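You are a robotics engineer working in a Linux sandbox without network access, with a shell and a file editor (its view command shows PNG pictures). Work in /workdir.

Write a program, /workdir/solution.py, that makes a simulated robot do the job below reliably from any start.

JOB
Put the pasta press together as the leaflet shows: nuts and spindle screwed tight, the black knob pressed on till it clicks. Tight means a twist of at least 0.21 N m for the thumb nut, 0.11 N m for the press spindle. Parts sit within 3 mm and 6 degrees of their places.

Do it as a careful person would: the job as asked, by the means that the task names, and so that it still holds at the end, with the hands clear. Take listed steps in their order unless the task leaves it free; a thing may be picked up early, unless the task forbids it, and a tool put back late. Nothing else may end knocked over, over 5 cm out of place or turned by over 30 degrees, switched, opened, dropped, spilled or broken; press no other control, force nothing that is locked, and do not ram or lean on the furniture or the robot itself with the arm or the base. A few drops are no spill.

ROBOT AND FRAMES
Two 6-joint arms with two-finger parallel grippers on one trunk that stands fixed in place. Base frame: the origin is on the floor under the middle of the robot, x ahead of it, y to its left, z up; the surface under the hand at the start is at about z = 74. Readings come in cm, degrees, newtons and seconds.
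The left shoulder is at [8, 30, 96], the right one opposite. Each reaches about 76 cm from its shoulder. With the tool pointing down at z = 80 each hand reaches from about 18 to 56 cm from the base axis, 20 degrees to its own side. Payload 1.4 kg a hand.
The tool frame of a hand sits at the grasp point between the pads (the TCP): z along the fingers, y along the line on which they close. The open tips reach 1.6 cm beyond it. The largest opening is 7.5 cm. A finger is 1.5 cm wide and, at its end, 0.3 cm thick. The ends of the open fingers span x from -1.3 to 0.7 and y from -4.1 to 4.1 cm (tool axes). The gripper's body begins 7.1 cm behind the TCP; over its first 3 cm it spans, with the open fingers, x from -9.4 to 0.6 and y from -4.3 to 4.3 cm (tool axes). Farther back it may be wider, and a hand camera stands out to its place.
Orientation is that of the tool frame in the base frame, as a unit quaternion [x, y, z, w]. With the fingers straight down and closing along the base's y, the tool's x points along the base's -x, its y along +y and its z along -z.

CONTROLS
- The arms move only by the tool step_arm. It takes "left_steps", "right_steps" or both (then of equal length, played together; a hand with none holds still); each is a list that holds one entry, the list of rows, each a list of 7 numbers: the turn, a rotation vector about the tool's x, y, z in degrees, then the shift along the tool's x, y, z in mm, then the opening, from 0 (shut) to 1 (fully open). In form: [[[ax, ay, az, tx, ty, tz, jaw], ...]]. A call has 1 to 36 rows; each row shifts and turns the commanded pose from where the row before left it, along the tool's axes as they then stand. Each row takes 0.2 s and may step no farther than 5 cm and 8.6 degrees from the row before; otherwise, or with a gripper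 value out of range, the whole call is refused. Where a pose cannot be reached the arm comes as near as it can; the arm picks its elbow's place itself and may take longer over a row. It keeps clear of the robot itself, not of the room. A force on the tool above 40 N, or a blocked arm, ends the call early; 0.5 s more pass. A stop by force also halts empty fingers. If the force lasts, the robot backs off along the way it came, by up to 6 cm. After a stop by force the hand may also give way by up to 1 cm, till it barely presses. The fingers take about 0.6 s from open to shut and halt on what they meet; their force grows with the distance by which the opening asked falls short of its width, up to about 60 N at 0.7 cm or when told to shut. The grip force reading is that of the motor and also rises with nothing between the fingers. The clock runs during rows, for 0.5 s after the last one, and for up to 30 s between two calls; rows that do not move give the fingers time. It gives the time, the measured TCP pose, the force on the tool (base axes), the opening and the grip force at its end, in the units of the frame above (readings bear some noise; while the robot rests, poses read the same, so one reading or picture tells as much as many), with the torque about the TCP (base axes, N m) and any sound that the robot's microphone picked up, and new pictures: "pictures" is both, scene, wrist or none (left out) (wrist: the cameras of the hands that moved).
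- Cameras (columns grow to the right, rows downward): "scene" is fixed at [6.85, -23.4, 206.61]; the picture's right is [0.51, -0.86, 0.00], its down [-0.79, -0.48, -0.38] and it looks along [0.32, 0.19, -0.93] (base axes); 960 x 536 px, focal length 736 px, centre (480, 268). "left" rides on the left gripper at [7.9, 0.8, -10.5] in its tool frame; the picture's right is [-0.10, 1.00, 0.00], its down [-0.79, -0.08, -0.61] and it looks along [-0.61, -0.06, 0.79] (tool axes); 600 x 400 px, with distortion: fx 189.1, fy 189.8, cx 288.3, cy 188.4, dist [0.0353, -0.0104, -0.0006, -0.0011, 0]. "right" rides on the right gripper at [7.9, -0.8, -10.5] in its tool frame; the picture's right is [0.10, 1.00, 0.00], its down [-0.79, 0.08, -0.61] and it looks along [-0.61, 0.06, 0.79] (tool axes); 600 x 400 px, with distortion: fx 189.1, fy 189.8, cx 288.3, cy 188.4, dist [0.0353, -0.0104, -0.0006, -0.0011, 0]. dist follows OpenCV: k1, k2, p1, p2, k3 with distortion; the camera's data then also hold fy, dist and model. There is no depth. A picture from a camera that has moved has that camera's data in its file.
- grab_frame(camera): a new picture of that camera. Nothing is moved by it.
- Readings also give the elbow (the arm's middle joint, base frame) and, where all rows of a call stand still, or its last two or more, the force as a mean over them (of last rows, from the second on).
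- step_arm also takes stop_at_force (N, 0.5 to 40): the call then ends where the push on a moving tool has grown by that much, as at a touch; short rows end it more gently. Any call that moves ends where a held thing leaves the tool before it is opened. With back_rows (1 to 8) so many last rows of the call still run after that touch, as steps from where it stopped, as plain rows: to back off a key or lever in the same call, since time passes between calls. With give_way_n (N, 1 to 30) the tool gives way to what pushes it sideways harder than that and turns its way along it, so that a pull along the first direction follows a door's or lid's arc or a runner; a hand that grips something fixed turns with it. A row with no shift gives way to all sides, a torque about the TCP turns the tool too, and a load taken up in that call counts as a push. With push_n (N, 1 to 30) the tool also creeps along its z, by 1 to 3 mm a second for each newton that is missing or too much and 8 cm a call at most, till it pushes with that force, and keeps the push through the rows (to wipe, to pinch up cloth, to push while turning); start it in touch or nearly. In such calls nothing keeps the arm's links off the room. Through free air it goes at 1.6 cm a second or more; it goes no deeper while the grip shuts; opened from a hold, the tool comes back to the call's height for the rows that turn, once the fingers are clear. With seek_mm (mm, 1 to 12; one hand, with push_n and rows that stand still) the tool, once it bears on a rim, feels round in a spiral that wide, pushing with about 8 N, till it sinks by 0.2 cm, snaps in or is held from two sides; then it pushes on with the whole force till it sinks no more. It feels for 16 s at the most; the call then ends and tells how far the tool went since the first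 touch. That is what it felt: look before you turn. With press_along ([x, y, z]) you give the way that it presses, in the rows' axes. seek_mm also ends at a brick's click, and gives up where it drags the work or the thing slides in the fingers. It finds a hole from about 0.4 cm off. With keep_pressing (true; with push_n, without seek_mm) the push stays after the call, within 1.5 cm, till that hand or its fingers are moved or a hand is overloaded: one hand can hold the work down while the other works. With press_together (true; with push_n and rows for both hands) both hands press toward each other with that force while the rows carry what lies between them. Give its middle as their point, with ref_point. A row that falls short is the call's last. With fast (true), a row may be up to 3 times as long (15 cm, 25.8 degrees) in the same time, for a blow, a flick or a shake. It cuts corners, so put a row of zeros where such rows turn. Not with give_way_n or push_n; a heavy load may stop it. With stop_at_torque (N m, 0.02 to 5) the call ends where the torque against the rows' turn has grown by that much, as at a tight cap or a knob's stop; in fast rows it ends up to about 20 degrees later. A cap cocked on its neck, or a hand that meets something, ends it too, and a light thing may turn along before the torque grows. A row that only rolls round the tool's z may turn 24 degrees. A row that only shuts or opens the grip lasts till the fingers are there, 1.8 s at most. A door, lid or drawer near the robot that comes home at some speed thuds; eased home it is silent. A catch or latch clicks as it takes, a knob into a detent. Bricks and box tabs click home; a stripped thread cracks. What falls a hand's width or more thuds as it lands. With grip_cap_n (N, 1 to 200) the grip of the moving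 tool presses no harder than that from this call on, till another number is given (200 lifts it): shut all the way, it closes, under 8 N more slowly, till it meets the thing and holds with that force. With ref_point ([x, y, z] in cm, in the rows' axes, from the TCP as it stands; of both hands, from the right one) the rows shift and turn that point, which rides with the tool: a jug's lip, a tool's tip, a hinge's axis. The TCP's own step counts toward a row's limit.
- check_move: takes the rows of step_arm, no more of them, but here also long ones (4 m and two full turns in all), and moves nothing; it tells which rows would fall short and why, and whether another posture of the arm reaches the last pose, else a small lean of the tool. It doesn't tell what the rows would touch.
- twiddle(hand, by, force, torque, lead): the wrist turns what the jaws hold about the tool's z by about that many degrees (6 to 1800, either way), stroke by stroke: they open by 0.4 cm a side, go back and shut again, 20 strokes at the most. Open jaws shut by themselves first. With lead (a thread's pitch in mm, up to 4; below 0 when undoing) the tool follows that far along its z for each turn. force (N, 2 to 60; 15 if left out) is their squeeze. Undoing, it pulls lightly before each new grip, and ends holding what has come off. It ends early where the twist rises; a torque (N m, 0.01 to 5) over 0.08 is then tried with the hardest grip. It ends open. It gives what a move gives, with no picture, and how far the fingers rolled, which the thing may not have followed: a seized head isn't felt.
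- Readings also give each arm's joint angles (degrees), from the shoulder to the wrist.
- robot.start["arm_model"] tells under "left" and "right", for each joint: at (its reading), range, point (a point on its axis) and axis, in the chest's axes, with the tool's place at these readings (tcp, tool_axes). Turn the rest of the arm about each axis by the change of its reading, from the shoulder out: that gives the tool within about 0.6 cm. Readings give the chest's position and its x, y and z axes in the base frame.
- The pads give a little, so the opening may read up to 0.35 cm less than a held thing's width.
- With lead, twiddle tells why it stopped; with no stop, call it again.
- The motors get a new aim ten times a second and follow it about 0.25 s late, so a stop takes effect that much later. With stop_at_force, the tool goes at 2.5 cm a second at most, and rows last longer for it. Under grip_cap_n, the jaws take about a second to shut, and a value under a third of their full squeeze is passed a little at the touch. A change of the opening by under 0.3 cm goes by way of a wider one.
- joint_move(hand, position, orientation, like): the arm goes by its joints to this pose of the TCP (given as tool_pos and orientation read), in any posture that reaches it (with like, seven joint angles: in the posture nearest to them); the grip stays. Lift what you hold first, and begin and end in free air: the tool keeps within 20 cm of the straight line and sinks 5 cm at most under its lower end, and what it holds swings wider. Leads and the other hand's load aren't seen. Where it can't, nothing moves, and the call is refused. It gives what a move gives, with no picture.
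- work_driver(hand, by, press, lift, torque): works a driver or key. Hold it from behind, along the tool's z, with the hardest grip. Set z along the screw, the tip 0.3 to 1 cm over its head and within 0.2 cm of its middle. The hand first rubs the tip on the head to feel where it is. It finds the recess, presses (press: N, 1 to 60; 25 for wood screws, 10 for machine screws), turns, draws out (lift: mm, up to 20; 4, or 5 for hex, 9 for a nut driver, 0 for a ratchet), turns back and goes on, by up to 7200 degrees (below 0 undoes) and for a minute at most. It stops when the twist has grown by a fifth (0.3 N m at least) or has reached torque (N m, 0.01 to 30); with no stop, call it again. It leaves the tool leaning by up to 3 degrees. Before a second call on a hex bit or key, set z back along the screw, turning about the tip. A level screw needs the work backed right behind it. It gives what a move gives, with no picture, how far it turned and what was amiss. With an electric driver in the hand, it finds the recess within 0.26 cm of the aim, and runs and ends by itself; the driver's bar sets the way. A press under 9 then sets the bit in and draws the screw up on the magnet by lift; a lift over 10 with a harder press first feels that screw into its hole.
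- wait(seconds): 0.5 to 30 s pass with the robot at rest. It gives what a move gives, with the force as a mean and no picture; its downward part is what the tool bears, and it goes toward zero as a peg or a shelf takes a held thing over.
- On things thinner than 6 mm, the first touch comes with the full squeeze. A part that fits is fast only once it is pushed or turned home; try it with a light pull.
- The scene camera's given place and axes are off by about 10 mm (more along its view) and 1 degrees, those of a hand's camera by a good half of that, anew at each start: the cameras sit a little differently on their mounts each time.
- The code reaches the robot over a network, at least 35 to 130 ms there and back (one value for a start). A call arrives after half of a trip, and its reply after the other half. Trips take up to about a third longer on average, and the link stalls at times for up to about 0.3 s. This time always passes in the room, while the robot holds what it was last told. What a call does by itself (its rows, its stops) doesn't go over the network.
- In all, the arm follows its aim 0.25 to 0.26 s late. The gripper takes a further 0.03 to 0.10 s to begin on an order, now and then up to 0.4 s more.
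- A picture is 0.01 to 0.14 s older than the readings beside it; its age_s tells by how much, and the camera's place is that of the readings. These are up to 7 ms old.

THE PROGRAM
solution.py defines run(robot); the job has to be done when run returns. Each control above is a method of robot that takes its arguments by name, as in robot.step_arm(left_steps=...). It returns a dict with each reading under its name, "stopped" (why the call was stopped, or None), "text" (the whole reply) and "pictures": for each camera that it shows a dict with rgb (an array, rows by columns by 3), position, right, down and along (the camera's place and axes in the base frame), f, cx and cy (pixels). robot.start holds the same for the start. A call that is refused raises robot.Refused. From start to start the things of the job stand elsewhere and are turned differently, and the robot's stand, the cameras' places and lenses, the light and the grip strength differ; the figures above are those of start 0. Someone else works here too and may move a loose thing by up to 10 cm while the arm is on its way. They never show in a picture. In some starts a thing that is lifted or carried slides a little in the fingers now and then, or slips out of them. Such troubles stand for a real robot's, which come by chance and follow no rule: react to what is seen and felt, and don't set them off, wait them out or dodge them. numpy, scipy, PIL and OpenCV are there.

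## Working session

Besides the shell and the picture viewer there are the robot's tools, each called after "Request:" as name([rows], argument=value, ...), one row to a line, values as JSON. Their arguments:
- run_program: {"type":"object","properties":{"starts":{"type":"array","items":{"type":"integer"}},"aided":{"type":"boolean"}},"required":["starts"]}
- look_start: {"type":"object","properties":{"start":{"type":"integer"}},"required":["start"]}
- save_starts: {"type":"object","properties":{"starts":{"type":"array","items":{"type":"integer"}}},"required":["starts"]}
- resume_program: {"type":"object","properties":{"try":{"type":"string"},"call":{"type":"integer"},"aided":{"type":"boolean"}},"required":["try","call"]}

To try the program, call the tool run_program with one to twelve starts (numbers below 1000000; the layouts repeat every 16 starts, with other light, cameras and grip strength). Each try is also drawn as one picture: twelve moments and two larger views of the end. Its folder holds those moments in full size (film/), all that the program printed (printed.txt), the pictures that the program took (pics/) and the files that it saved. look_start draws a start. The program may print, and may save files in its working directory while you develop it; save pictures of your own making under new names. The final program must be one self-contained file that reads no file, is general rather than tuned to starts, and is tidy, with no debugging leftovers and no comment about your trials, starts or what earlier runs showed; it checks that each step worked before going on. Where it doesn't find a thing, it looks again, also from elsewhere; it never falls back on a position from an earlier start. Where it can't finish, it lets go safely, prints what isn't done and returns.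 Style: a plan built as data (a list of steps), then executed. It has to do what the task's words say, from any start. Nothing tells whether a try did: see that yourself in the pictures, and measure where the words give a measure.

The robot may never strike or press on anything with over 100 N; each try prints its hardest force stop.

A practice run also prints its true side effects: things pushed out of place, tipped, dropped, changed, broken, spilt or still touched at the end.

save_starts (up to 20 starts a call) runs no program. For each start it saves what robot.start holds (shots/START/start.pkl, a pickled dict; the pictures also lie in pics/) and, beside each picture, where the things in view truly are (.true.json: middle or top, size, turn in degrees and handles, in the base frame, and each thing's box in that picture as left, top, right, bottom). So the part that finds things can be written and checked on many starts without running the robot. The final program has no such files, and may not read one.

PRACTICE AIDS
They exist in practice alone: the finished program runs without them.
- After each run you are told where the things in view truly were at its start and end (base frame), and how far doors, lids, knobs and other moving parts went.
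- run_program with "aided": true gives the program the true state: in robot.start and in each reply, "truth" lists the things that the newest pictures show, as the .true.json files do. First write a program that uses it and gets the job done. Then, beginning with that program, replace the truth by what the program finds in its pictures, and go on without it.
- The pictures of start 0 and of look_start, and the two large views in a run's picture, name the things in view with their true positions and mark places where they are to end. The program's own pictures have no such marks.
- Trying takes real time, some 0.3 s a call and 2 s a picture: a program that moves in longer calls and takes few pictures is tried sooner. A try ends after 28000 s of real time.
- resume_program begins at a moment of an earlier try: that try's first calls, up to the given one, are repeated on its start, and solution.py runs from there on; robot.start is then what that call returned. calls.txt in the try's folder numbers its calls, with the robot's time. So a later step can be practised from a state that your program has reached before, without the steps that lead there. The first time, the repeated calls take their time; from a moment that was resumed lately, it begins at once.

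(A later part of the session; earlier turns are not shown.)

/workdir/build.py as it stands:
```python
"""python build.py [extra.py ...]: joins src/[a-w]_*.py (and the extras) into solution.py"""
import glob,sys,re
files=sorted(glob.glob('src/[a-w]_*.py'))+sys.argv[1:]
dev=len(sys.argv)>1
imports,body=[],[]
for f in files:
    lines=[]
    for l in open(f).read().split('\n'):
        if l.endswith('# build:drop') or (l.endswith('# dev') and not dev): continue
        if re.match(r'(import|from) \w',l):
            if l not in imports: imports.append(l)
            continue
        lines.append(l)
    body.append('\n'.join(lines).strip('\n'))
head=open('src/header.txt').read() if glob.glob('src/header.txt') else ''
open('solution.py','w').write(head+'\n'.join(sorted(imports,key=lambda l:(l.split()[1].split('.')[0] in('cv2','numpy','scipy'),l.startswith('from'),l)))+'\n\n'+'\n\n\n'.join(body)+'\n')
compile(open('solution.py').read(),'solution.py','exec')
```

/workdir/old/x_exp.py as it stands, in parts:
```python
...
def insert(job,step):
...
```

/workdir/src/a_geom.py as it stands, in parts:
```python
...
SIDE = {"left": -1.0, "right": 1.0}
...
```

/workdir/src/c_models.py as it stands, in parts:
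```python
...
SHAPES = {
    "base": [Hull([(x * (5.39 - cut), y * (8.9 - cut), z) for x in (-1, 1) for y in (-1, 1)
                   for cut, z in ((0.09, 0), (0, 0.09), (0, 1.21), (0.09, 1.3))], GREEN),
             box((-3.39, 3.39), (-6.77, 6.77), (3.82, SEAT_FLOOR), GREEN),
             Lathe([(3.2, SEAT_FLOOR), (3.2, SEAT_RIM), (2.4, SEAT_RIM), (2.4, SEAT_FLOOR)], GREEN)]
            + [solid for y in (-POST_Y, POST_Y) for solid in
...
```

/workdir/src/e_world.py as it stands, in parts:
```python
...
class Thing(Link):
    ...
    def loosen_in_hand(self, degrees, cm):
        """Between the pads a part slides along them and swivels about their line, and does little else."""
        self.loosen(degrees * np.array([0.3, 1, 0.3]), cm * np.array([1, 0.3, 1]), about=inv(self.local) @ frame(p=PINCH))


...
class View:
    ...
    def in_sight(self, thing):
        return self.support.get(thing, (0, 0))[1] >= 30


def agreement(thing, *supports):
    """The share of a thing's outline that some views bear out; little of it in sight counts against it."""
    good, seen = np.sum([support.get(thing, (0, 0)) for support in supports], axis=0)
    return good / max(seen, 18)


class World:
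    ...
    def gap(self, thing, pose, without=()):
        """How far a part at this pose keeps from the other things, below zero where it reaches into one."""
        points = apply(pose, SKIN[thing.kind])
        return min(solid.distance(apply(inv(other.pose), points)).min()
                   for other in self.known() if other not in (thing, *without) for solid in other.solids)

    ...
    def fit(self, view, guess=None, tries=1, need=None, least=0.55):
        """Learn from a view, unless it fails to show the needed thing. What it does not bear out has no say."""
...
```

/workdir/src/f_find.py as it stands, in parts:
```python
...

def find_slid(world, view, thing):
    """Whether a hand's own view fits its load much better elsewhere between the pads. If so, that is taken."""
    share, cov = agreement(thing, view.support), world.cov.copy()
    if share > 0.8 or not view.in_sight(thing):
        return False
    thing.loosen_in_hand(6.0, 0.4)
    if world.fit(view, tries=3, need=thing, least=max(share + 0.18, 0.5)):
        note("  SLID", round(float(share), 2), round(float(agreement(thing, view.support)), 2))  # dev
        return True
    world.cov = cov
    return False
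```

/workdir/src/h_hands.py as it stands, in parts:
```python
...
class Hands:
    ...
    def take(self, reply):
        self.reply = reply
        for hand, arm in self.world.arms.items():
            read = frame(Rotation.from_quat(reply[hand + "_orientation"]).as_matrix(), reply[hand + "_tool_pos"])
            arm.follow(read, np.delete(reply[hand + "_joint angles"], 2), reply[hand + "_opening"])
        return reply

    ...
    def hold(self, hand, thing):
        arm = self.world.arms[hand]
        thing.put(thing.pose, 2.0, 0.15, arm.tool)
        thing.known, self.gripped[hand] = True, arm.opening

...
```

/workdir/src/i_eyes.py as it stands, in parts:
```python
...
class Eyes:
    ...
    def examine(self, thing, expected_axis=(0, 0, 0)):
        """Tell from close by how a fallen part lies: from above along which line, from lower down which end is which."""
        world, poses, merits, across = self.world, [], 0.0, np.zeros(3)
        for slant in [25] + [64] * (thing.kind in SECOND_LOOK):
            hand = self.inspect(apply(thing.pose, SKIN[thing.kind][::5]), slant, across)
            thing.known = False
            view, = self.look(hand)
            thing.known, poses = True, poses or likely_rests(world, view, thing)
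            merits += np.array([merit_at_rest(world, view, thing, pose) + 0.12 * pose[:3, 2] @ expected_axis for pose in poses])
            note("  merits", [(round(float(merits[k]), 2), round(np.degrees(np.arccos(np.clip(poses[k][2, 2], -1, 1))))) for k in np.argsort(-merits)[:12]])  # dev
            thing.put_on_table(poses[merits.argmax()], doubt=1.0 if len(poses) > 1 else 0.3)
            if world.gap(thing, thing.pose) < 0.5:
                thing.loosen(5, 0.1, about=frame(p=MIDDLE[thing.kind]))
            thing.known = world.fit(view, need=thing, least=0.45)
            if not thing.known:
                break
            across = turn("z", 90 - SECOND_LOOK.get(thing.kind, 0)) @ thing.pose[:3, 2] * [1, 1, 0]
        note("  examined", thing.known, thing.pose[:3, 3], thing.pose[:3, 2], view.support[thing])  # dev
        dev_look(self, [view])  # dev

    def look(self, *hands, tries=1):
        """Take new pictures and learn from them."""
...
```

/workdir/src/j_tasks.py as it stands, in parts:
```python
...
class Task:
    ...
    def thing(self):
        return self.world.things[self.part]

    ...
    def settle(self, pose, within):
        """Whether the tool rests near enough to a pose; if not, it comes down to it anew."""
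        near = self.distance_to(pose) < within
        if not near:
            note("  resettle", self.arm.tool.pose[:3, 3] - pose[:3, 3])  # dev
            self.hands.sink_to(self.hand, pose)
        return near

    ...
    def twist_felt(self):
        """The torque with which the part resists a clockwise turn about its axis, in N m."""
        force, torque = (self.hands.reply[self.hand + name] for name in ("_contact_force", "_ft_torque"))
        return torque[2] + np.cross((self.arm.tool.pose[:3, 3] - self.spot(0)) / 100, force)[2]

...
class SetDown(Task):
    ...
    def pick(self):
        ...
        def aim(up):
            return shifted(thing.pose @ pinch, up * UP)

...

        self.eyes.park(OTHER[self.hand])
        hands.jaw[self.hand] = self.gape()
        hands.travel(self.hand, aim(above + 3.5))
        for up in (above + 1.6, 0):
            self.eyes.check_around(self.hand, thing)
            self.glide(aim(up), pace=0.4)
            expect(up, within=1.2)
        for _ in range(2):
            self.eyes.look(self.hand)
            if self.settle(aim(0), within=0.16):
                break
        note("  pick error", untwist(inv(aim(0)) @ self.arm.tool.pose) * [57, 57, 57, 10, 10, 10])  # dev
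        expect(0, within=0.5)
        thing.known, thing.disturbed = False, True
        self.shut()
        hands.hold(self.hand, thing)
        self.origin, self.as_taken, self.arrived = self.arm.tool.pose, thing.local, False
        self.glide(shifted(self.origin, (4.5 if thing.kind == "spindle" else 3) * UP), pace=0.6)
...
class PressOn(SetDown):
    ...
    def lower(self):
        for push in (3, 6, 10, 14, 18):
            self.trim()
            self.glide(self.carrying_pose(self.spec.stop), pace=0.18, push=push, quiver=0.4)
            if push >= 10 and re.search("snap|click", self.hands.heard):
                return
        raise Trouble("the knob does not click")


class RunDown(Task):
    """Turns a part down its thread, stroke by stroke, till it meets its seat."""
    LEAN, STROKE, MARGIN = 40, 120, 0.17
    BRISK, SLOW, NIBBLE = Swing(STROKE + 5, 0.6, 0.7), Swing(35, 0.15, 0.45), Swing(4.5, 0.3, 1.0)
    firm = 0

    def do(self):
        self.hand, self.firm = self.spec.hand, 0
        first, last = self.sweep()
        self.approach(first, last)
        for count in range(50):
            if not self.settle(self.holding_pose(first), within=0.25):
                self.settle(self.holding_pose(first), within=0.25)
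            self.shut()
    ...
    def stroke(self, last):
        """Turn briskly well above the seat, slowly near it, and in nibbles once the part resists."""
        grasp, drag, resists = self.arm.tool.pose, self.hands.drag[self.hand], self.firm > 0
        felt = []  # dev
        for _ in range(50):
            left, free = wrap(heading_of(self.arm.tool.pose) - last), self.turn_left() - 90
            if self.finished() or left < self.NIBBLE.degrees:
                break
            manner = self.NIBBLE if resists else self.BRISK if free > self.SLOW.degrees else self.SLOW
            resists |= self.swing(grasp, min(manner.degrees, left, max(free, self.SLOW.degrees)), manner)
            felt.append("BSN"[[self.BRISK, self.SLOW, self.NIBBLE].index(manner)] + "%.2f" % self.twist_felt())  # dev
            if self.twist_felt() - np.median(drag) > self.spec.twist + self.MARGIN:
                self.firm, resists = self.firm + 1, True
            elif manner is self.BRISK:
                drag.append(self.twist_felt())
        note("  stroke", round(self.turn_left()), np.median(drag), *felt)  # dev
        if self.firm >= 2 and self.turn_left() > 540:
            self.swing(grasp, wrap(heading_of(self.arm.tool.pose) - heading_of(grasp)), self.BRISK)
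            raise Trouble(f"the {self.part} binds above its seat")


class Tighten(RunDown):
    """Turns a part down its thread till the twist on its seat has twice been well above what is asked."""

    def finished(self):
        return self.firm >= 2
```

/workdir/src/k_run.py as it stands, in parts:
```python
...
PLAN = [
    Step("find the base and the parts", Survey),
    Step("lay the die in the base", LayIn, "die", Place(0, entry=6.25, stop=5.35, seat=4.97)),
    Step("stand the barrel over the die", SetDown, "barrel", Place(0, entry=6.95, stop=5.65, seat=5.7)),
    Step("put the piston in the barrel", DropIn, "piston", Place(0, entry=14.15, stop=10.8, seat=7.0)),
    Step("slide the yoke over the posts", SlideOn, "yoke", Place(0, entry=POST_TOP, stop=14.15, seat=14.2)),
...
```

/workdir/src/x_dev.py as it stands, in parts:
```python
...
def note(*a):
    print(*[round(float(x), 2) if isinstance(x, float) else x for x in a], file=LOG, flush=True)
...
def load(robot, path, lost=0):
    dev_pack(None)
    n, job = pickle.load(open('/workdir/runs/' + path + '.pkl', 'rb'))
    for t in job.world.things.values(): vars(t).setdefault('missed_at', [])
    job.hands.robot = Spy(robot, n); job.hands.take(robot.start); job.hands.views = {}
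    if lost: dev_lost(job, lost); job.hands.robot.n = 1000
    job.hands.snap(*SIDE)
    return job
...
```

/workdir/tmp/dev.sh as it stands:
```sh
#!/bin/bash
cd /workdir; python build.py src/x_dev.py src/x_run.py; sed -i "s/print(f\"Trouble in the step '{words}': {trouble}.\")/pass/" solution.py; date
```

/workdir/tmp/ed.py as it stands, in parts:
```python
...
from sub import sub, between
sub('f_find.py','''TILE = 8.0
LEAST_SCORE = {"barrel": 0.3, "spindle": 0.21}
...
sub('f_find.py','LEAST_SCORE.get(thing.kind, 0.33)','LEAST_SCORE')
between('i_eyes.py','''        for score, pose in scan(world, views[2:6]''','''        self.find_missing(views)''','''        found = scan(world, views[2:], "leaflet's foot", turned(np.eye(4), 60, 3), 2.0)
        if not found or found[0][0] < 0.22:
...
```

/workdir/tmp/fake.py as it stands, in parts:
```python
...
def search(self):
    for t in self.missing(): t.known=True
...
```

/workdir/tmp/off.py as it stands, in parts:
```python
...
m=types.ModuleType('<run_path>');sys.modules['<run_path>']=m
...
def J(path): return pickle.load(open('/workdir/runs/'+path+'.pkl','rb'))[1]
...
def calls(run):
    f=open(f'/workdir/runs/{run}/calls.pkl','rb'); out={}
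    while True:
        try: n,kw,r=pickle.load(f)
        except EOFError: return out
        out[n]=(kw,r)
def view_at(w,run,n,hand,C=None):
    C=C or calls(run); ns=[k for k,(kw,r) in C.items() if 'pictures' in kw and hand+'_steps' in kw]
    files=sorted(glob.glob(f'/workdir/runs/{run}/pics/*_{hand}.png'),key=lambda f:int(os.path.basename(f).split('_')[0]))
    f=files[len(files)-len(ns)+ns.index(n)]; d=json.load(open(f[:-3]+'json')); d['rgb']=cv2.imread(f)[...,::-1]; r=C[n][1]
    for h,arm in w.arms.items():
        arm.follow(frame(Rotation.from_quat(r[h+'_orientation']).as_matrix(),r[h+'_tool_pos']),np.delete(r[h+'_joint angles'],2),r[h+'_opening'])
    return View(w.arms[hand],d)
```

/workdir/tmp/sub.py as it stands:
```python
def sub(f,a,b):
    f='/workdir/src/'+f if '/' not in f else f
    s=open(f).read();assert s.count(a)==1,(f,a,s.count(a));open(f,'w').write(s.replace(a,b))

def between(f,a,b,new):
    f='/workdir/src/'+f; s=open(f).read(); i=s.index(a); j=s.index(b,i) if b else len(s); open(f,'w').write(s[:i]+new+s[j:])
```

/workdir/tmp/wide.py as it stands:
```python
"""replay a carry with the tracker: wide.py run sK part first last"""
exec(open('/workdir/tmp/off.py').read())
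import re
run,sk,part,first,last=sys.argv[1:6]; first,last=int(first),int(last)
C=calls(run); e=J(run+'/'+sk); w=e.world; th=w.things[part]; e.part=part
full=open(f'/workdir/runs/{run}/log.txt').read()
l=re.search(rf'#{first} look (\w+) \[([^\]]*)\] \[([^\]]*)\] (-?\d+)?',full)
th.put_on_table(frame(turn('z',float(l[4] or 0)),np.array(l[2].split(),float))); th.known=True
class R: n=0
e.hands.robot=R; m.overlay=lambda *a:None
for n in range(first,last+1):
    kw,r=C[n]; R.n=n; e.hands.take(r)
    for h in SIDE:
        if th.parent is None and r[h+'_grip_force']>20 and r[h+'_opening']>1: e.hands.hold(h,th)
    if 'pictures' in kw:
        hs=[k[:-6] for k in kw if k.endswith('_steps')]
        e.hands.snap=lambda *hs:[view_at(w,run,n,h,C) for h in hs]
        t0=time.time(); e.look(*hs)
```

View /workdir/tmp/a.png

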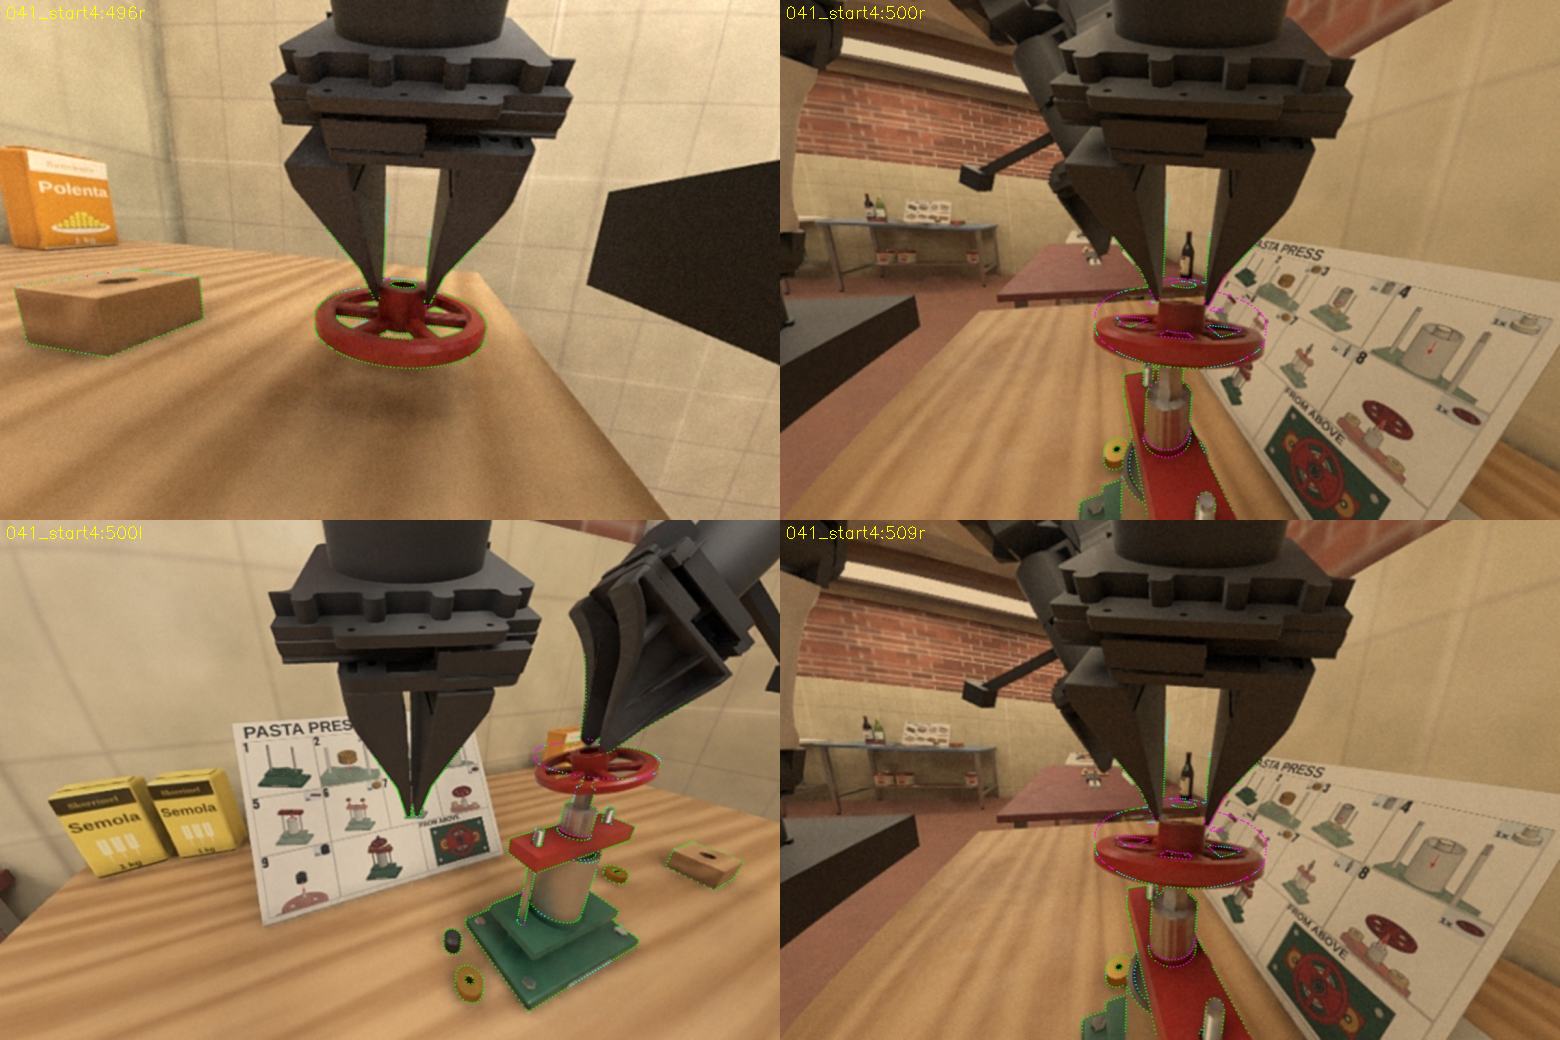

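```bash
cd /workdir && export OMP_NUM_THREADS=1; python - <<'E'
import sys; sys.path.insert(0,'tmp')
from sub import sub, between
between('f_find.py',"def find_slid(",None,'''def find_slid(world, view, thing):
    """Whether a hand's own view fits its load much better elsewhere between the pads. If so, that is taken."""
    share, cov = agreement(thing, view.support), world.cov.copy()
    for below, degrees, cm, tries, least in ((0.8, 6.0, 0.4, 3, 0.5), (0.5, 16.0, 1.0, 8, 0.62)):
        if share <= below and view.in_sight(thing):
            thing.loosen_in_hand(degrees, cm)
            if world.fit(view, tries=tries, need=thing, least=max(share + 0.18, least)):
                note("  SLID", below, round(float(share), 2), round(float(agreement(thing, view.support)), 2))  # dev
                return True
    world.cov = cov
    return False
''')
sub('i_eyes.py',"            if world.gap(thing, thing.pose) < 0.5:","            if -1.0 < world.gap(thing, thing.pose) < 0.5:")
E
tmp/dev.sh; python tmp/wide.py 041_start4 s12 wheel 486 500 2>&1 | cut -c1-170 | tail -3
cat > tmp/wide2.py <<'E'
"""replay all plain carries of some runs: wide2.py run ..."""
exec(open('/workdir/tmp/off.py').read())
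import re
m.overlay=lambda *a:None
for run in sys.argv[1:]:
    C=calls(run); full=open(f'/workdir/runs/{run}/log.txt').read()
    for part in full.split('\n== ')[1:]:
        if not part.split()[0].isdigit(): continue
        i=int(part.split()[0]); step=PLAN[i]
        if not issubclass(step.task,SetDown) or 'TROUBLE' in part or 'examined' in part or not os.path.exists(f'/workdir/runs/{run}/s{i}.pkl'): continue
        ns=list(map(int,re.findall(r'#(\d+) look',part))); e=J(f'{run}/s{i}'); w=e.world; th=w.things[step.part]; e.part=step.part
        for t in w.things.values(): t.solids=SHAPES[t.kind]
        class R: n=0
        e.hands.robot=R; msgs=[]; m.note=lambda *a:msgs.append(a); held=None; low=1
        for n in range(ns[0],ns[-1]):
            kw,r=C[n]; R.n=n; e.hands.take(r)
            for h in SIDE:
                if not held and r[h+'_grip_force']>20 and r[h+'_opening']>1: e.hands.hold(h,th); held=h
            if held and r[held+'_grip_force']<5: break
            if 'pictures' in kw:
                e.hands.snap=lambda *hs:[view_at(w,run,n,h,C) for h in hs]
                v=e.look(*[k[:-6] for k in kw if k.endswith('_steps')])
                if held and v[0].in_sight(th): low=min(low,agreement(th,v[0].support))
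        print(run,step.part,round(low,2),*[(a[1:],' '.join(map(str,b))[:150]) for a,b in zip(msgs,msgs[1:]) if a[0]=='  SLID' and a[1]==0.5],flush=True)
E
(timeout 400 python tmp/wide2.py 041_start7 041_start6 034_start75 039_start15 > tmp/r1.txt 2>&1 & timeout 400 python tmp/wide2.py 034_start70 036_start4 034_start73 041_start2 > tmp/r2.txt 2>&1; wait); cat tmp/r1.txt tmp/r2.txt
```

```text
  #496 look wheel [-21.22 -32.5    3.26] [-0.1  0.1] 63 229/265 base 0/0 true [-21.2 -32.4   3.2] 1 -26.0
  SLID 0.5 0.22 0.81
  #500 look wheel [ 0.13 -0.22 22.56] [ 7.8 13.5] -149 111/137 119/143 base 36/38 155/181 true [ 0.4  0.  20.8] 16 125.0
041_start7 barrel 0.8
041_start7 piston 0.86
041_start6 barrel 0.76
041_start6 piston 0.86
041_start6 yoke 0.67
034_start75 die 0.81
034_start75 barrel 0.49
034_start75 piston 0.88
034_start75 yoke 0.72
034_start75 left nut 0.69
034_start75 right nut 0.86
034_start75 spindle 0.8
034_start75 wheel 0.71
034_start75 knob 0.83
039_start15 die 0.92
039_start15 barrel 0.77
039_start15 piston 0.82
034_start70 die 0.82
034_start70 barrel 0.81
034_start70 yoke 0.71
034_start70 left nut 0.69
034_start70 right nut 0.93
034_start70 spindle 0.8
034_start70 wheel 0.83
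034_start70 knob 0.82
036_start4 die 0.85
036_start4 piston 0.91
036_start4 yoke 0.63
034_start73 barrel 0.83
034_start73 piston 0.88
034_start73 yoke 0.58
034_start73 left nut 0.83
034_start73 right nut 0.95
034_start73 spindle 0.9
034_start73 wheel 0.77
034_start73 knob 0.91
Traceback (most recent call last):
  File "/workdir/tmp/wide2.py", line 15, in <module>
    for n in range(ns[0],ns[-1]):
                   ~~^^^
IndexError: list index out of range
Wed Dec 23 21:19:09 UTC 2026
```

```bash
cd /workdir && for s in 96 89; do ls runs/043_start$s/pics | grep png | awk -F_ '$1>165 && $1<235' | sed 's/.png//;s/_left/l/;s/_right/r/' | tr '\n' ' '; echo; done; grep -l "do not get down" runs/0[34]*/log.txt runs/040*/printed.txt; grep -h -B8 "TROUBLE the fingers do not get down to the left nut" runs/0[34]*/log.txt | cut -c1-170 | head -50
```

```text
169l 169r 175l 177l 179l 181l 188l 188r 191l 191r 195l 195r 199l 201l 203l 206l 210l 216l 216r 220l 220r 224l 224r 226l 226r 228l 228r 232l 232r 
166l 166r 169l 169r 174l 174r 180l 182l 184l 186l 193l 193r 196l 196r 200l 200r 204l 206l 208l 211l 215l 220l 220r 225l 225r 227l 227r 229l 229r 233l 233r 
runs/036_start10/log.txt
runs/036_start4/log.txt
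runs/036_start7/log.txt
runs/042_start10/log.txt
runs/042_start11/log.txt
runs/040_start80/printed.txt
  #214 look nut [-0.46  7.92  0.92] [  5.8 -43.5]  25/38 base 204/258 true [-0.7  8.8  1.4] 0 -14.0
  #216 look nut [-0.57  7.93  0.92] [  5.9 -43.5]  18/41 base 212/273 true [-0.7  8.8  1.4] 0 -14.0
  resettle [ 1.98 -0.76  4.81]
    settle miss 0.15 [21.62 -8.57 46.81] [-2.81 -6.2   1.78]
  #218 look nut [-0.62  7.92  0.92] [  5.6 -43.5]  23/41 base 211/271 true [-0.7  8.8  1.4] 0 -14.0
  resettle [ 2.05 -0.8   4.84]
  #219 {} stopped in row 32 (left hand): the force on the tool passed its limit at 41 N (the readings are from after the stop); the commanded pose is now the measured one
  pick error [ -2.58  -7.14   1.1  -44.83  27.57 -14.66]
TROUBLE the fingers do not get down to the left nut
--
  #227 {} stopped in row 12 (left hand): the force on the tool passed its limit at 40 N (the readings are from after the stop); the commanded pose is now the measured one
  #228 look nut [-0.47  7.91  0.92] [  6.  -43.5]  19/36 base 177/227 true [-0.7  8.8  1.4] 0 -14.0
  resettle [-0.8   0.88  3.86]
  #229 {} stopped in row 24 (left hand): the force on the tool passed its limit at 40 N (the readings are from after the stop); the commanded pose is now the measured one
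  #230 look nut [-0.47  7.91  0.92] [  6.  -43.5]  10/34 base 145/205 true [-0.7  8.8  1.4] 0 -14.0
  resettle [-0.73  0.33  0.84]
    settle miss 0.15 [-6.28  3.84  8.48] [ 1.97 -0.32 -2.89]
  pick error [ 1.92 -0.29 -2.85 -3.49 -3.26 -9.89]
TROUBLE the fingers do not get down to the left nut
--
  #371 look nut [-1.56  7.95  0.92] [  3.2 -43.8]  21/36 base 210/231 true [-1.7  8.9  1.4] 0 -4.0
  #373 look nut [-1.56  7.95  0.92] [  3.2 -43.8]  13/37 base 221/237 true [-1.7  8.9  1.4] 0 -4.0
  resettle [0.22 0.2  4.04]
    settle miss 0.15 [ 2.91  2.08 40.18] [ 0.31 -3.15 -1.36]
  #375 look nut [-1.58  7.94  0.92] [  2.8 -43.8]  15/37 base 216/233 true [-1.7  8.9  1.4] 0 -4.0
  resettle [0.24 0.22 4.05]
    settle miss 0.15 [ 3.24  2.07 39.37] [ 0.84 -3.84 -1.71]
  pick error [  0.86  -3.68  -1.64 -28.98  -0.29 -26.62]
TROUBLE the fingers do not get down to the left nut
--
  #385 look nut [-1.72  7.98  0.92] [  2.6 -43.8]  23/37 base 172/232 true [-1.7  8.9  1.4] 0 -4.0
  #387 look nut [-1.77  7.98  0.92] [  2.4 -43.8]  19/39 base 171/231 true [-1.7  8.9  1.4] 0 -4.0
  resettle [ 0.67 -0.19  3.33]
    settle miss 0.15 [ 7.53 -1.85 32.41] [-0.5  -3.57 -0.36]
  #389 look nut [-1.8   7.98  0.92] [  2.4 -43.8]  19/38 base 173/236 true [-1.7  8.9  1.4] 0 -4.0
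  resettle [ 0.71 -0.16  3.28]
    settle miss 0.15 [ 7.86 -1.85 31.31] [ 0.04 -3.63 -0.04]
  pick error [  0.08  -3.55   0.05 -25.37  10.83 -17.17]
TROUBLE the fingers do not get down to the left nut
--
  #422 look nut [0.34 7.97 0.92] [-18.4 -39.8]  17/21 base 219/262 true [0.8 8.8 1.4] 0 -113.0
  #424 look nut [0.36 7.95 0.92] [-18.3 -39.9]  16/21 base 208/257 true [0.8 8.8 1.4] 0 -113.0
  resettle [1.27 0.24 3.73]
    settle miss 0.15 [13.59  2.23 36.53] [-2.06 -3.62  0.08]
  #426 look nut [0.37 7.96 0.92] [-18.3 -39.9]  15/19 base 219/261 true [0.8 8.8 1.4] 0 -113.0
  resettle [1.28 0.27 3.74]
    settle miss 0.15 [12.96  1.76 35.49] [-2.19 -3.61 -0.42]
  pick error [ -2.09  -3.53  -0.27 -22.29  20.42 -23.21]
TROUBLE the fingers do not get down to the left nut
--
```

```bash
cd /workdir && python - <<'E'
import cv2,numpy as np,json
ims=[]
for s,ns in ((96,(177,179,181,203,206)),(89,(182,184,186,208,211))):
    for n in ns:
        f=f'runs/043_start{s}/pics/{n}_left'; print(s,n,json.load(open(f+'.json'))['position'])
        if n in (177,182,206,211): continue
        im=cv2.imread(f+'.png')[::-1,::-1][110:350,130:490]; im=cv2.resize(im,(510,340),interpolation=cv2.INTER_CUBIC); cv2.putText(im,f'{s} {n}',(5,18),0,.55,(0,255,255),1); ims.append(im)
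cv2.imwrite('tmp/a.png',np.vstack([np.hstack(ims[i:i+3]) for i in range(0,6,3)]))
E
grep -h -B12 "TROUBLE the fingers do not get down to the left nut" runs/042*/log.txt | cut -c1-170 | head -50; grep -h "settle expect 0.5" runs/0[34]*/log.txt | awk '{print $4}' | sort -n | awk '{a[NR]=$1}END{print NR,a[int(NR/2)],a[int(NR*.9)],a[int(NR*.97)],a[NR-2],a[NR-1],a[NR]}'
```

```text
96 177 [58.01, 11.92, 80.6]
96 179 [58.01, 11.82, 78.73]
96 181 [57.9, 11.91, 78.28]
96 203 [52.7, 9.66, 80.99]
96 206 [52.64, 9.57, 81.06]
89 182 [47.96, 11.71, 82.54]
89 184 [48.11, 11.66, 80.7]
89 186 [47.99, 11.73, 80.4]
89 208 [52.96, 16.17, 80.53]
89 211 [52.93, 16.1, 80.58]
282 0.12 0.19 0.33 0.52 0.62 0.71
```

View /workdir/tmp/a.png

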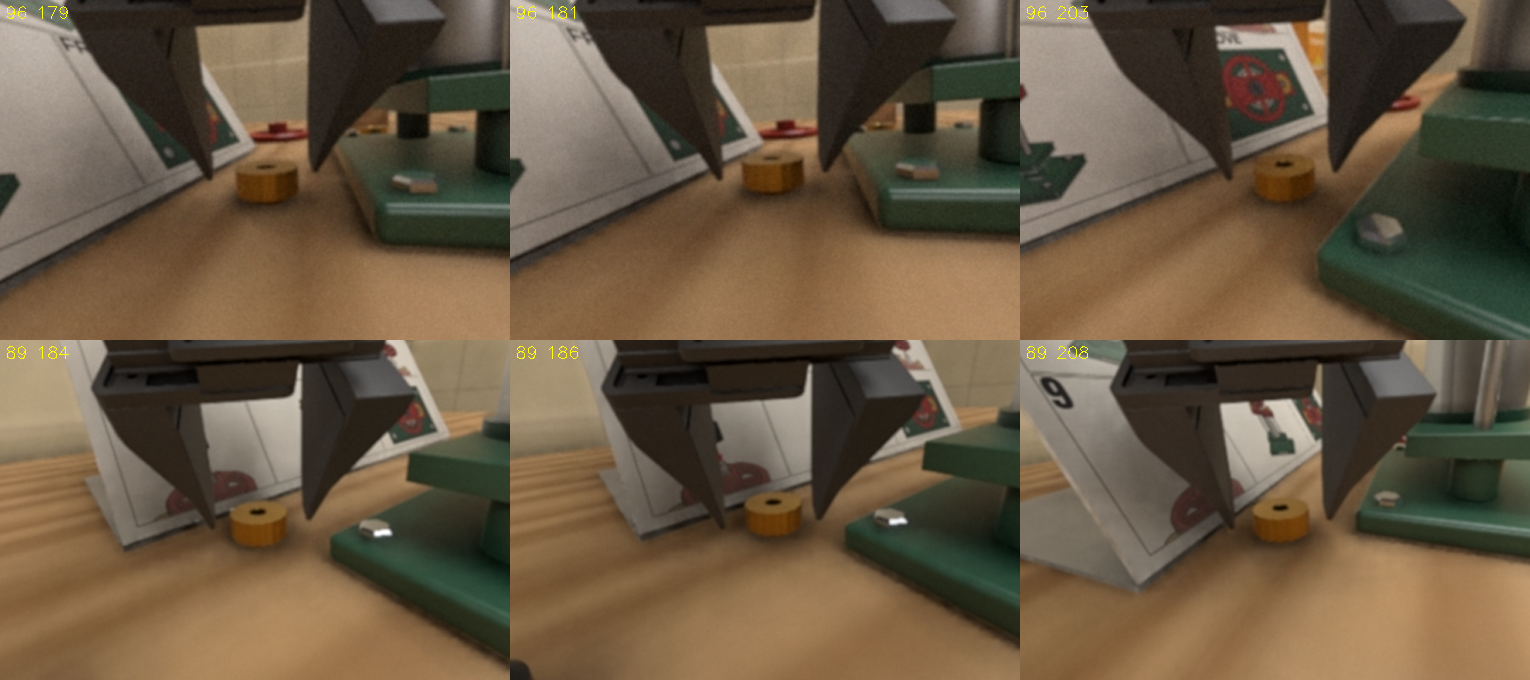

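```bash
cd /workdir && export OMP_NUM_THREADS=1 && python - <<'E'
import sys; sys.path.insert(0,'tmp')
from sub import sub
sub('j_tasks.py','''        for _ in range(2):
            self.eyes.look(self.hand)
            if self.settle(aim(0), within=0.16):''','''        for within in (0.16, 0.16, 0.4):
            self.eyes.look(self.hand)
            if self.settle(aim(0), within):''')
sub('j_tasks.py',"    firm = 0\n","    firm, twist = 0, 0.0\n")
sub('j_tasks.py','''            if self.twist_felt() - np.median(drag) > self.spec.twist + self.MARGIN:''','''            self.twist = self.twist_felt() - np.median(drag)
            if self.twist > self.spec.twist + self.MARGIN:''')
sub('j_tasks.py','''well above what is asked."""

''','''well above what is asked."""

    def do(self):
        super().do()
        print(f"The {self.part} is tight, at {self.twist:.2f} N m.")

''')
sub('j_tasks.py','''re.search("snap|click", self.hands.heard):
''','''re.search("snap|click", self.hands.heard):
                print("The knob has clicked on.")
''')
E
tmp/dev.sh; (timeout 200 python tmp/fake.py 0 v > tmp/f0.txt 2>&1 & timeout 200 python tmp/fake.py 9 v > tmp/f1.txt 2>&1; wait); grep -h -E "calls|FAIL|RAISE|Error|LIMIT|tight,|click" tmp/f0.txt tmp/f1.txt | cut -c1-150
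python build.py; grep -n -E "note\(|dev_|debug|# dev" solution.py; python -c "import solution; print(len(solution.PLAN))"; cp solution.py old/solution_045.py; rm -rf old/src_045; cp -r src old/src_045; diff old/solution_043.py solution.py
```

```text
The right nut is tight, at 0.50 N m.
The left nut is tight, at 0.50 N m.
The right nut is tight, at 0.50 N m.
The spindle is tight, at 0.50 N m.
The knob has clicked on.
0 calls 682 pics 195 robot s 938 cpu 39 margin 2.4 1:l2 2:l3 3:l6 4:r2 5:l3 6:l2 7:r3 8:r3 9:l1 10:r2 11:r3 12:r3 13:r2 14:l2 15:-0
The right nut is tight, at 0.50 N m.
The left nut is tight, at 0.50 N m.
The right nut is tight, at 0.50 N m.
The spindle is tight, at 0.50 N m.
The knob has clicked on.
9 calls 687 pics 198 robot s 943 cpu 40 margin 2.4 1:l2 2:l4 3:l6 4:r2 5:l4 6:l2 7:r3 8:r3 9:l1 10:r2 11:r3 12:r3 13:r3 14:l2 15:-0
16
941,945c941,945
<     if share > 0.8 or not view.in_sight(thing):
<         return False
<     thing.loosen_in_hand(6.0, 0.4)
<     if world.fit(view, tries=3, need=thing, least=max(share + 0.18, 0.5)):
<         return True
---
>     for below, degrees, cm, tries, least in ((0.8, 6.0, 0.4, 3, 0.5), (0.5, 16.0, 1.0, 8, 0.62)):
>         if share <= below and view.in_sight(thing):
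>             thing.loosen_in_hand(degrees, cm)
>             if world.fit(view, tries=tries, need=thing, least=max(share + 0.18, least)):
>                 return True
1161c1161
<                 if arm.opening < 0.4 * self.gripped[hand]:
---
>                 if arm.opening < 0.62 * self.gripped[hand]:
1366c1366
<             if world.gap(thing, thing.pose) < 0.5:
---
>             if -1.0 < world.gap(thing, thing.pose) < 0.5:
1519a1520
>             self.clear_fingers()
1640c1641
<         for _ in range(2):
---
>         for within in (0.16, 0.16, 0.4):
1642c1643
<             if self.settle(aim(0), within=0.16):
---
>             if self.settle(aim(0), within):
1728a1730,1737
>     def clear_fingers(self):
>         """Fingers that stay apart after a slip have caught a thinner place of the part where it landed. They set it back there."""
>         if self.hand is not None and self.hands.jaw[self.hand] == 0:
>             self.hands.set_jaw(self.hand, 0.0)
>             if self.arm.opening > NEARLY_SHUT:
>                 self.glide(shifted(self.arm.tool.pose, -UP), pace=0.25)
>                 self.release()
> 
1765,1766c1774,1775
<             return
<         if self.over_its_place() and self.height < self.spec.entry - 0.3:
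---
>             self.clear_fingers()
>         elif self.over_its_place() and self.height < self.spec.entry - 0.3:
1893a1903
>                 print("The knob has clicked on.")
1902c1912
<     firm = 0
---
>     firm, twist = 0, 0.0
1987c1997,1998
<             if self.twist_felt() - np.median(drag) > self.spec.twist + self.MARGIN:
---
>             self.twist = self.twist_felt() - np.median(drag)
>             if self.twist > self.spec.twist + self.MARGIN:
1997a2009,2012
> 
>     def do(self):
>         super().do()
>         print(f"The {self.part} is tight, at {self.twist:.2f} N m.")
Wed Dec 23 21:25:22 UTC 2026
```

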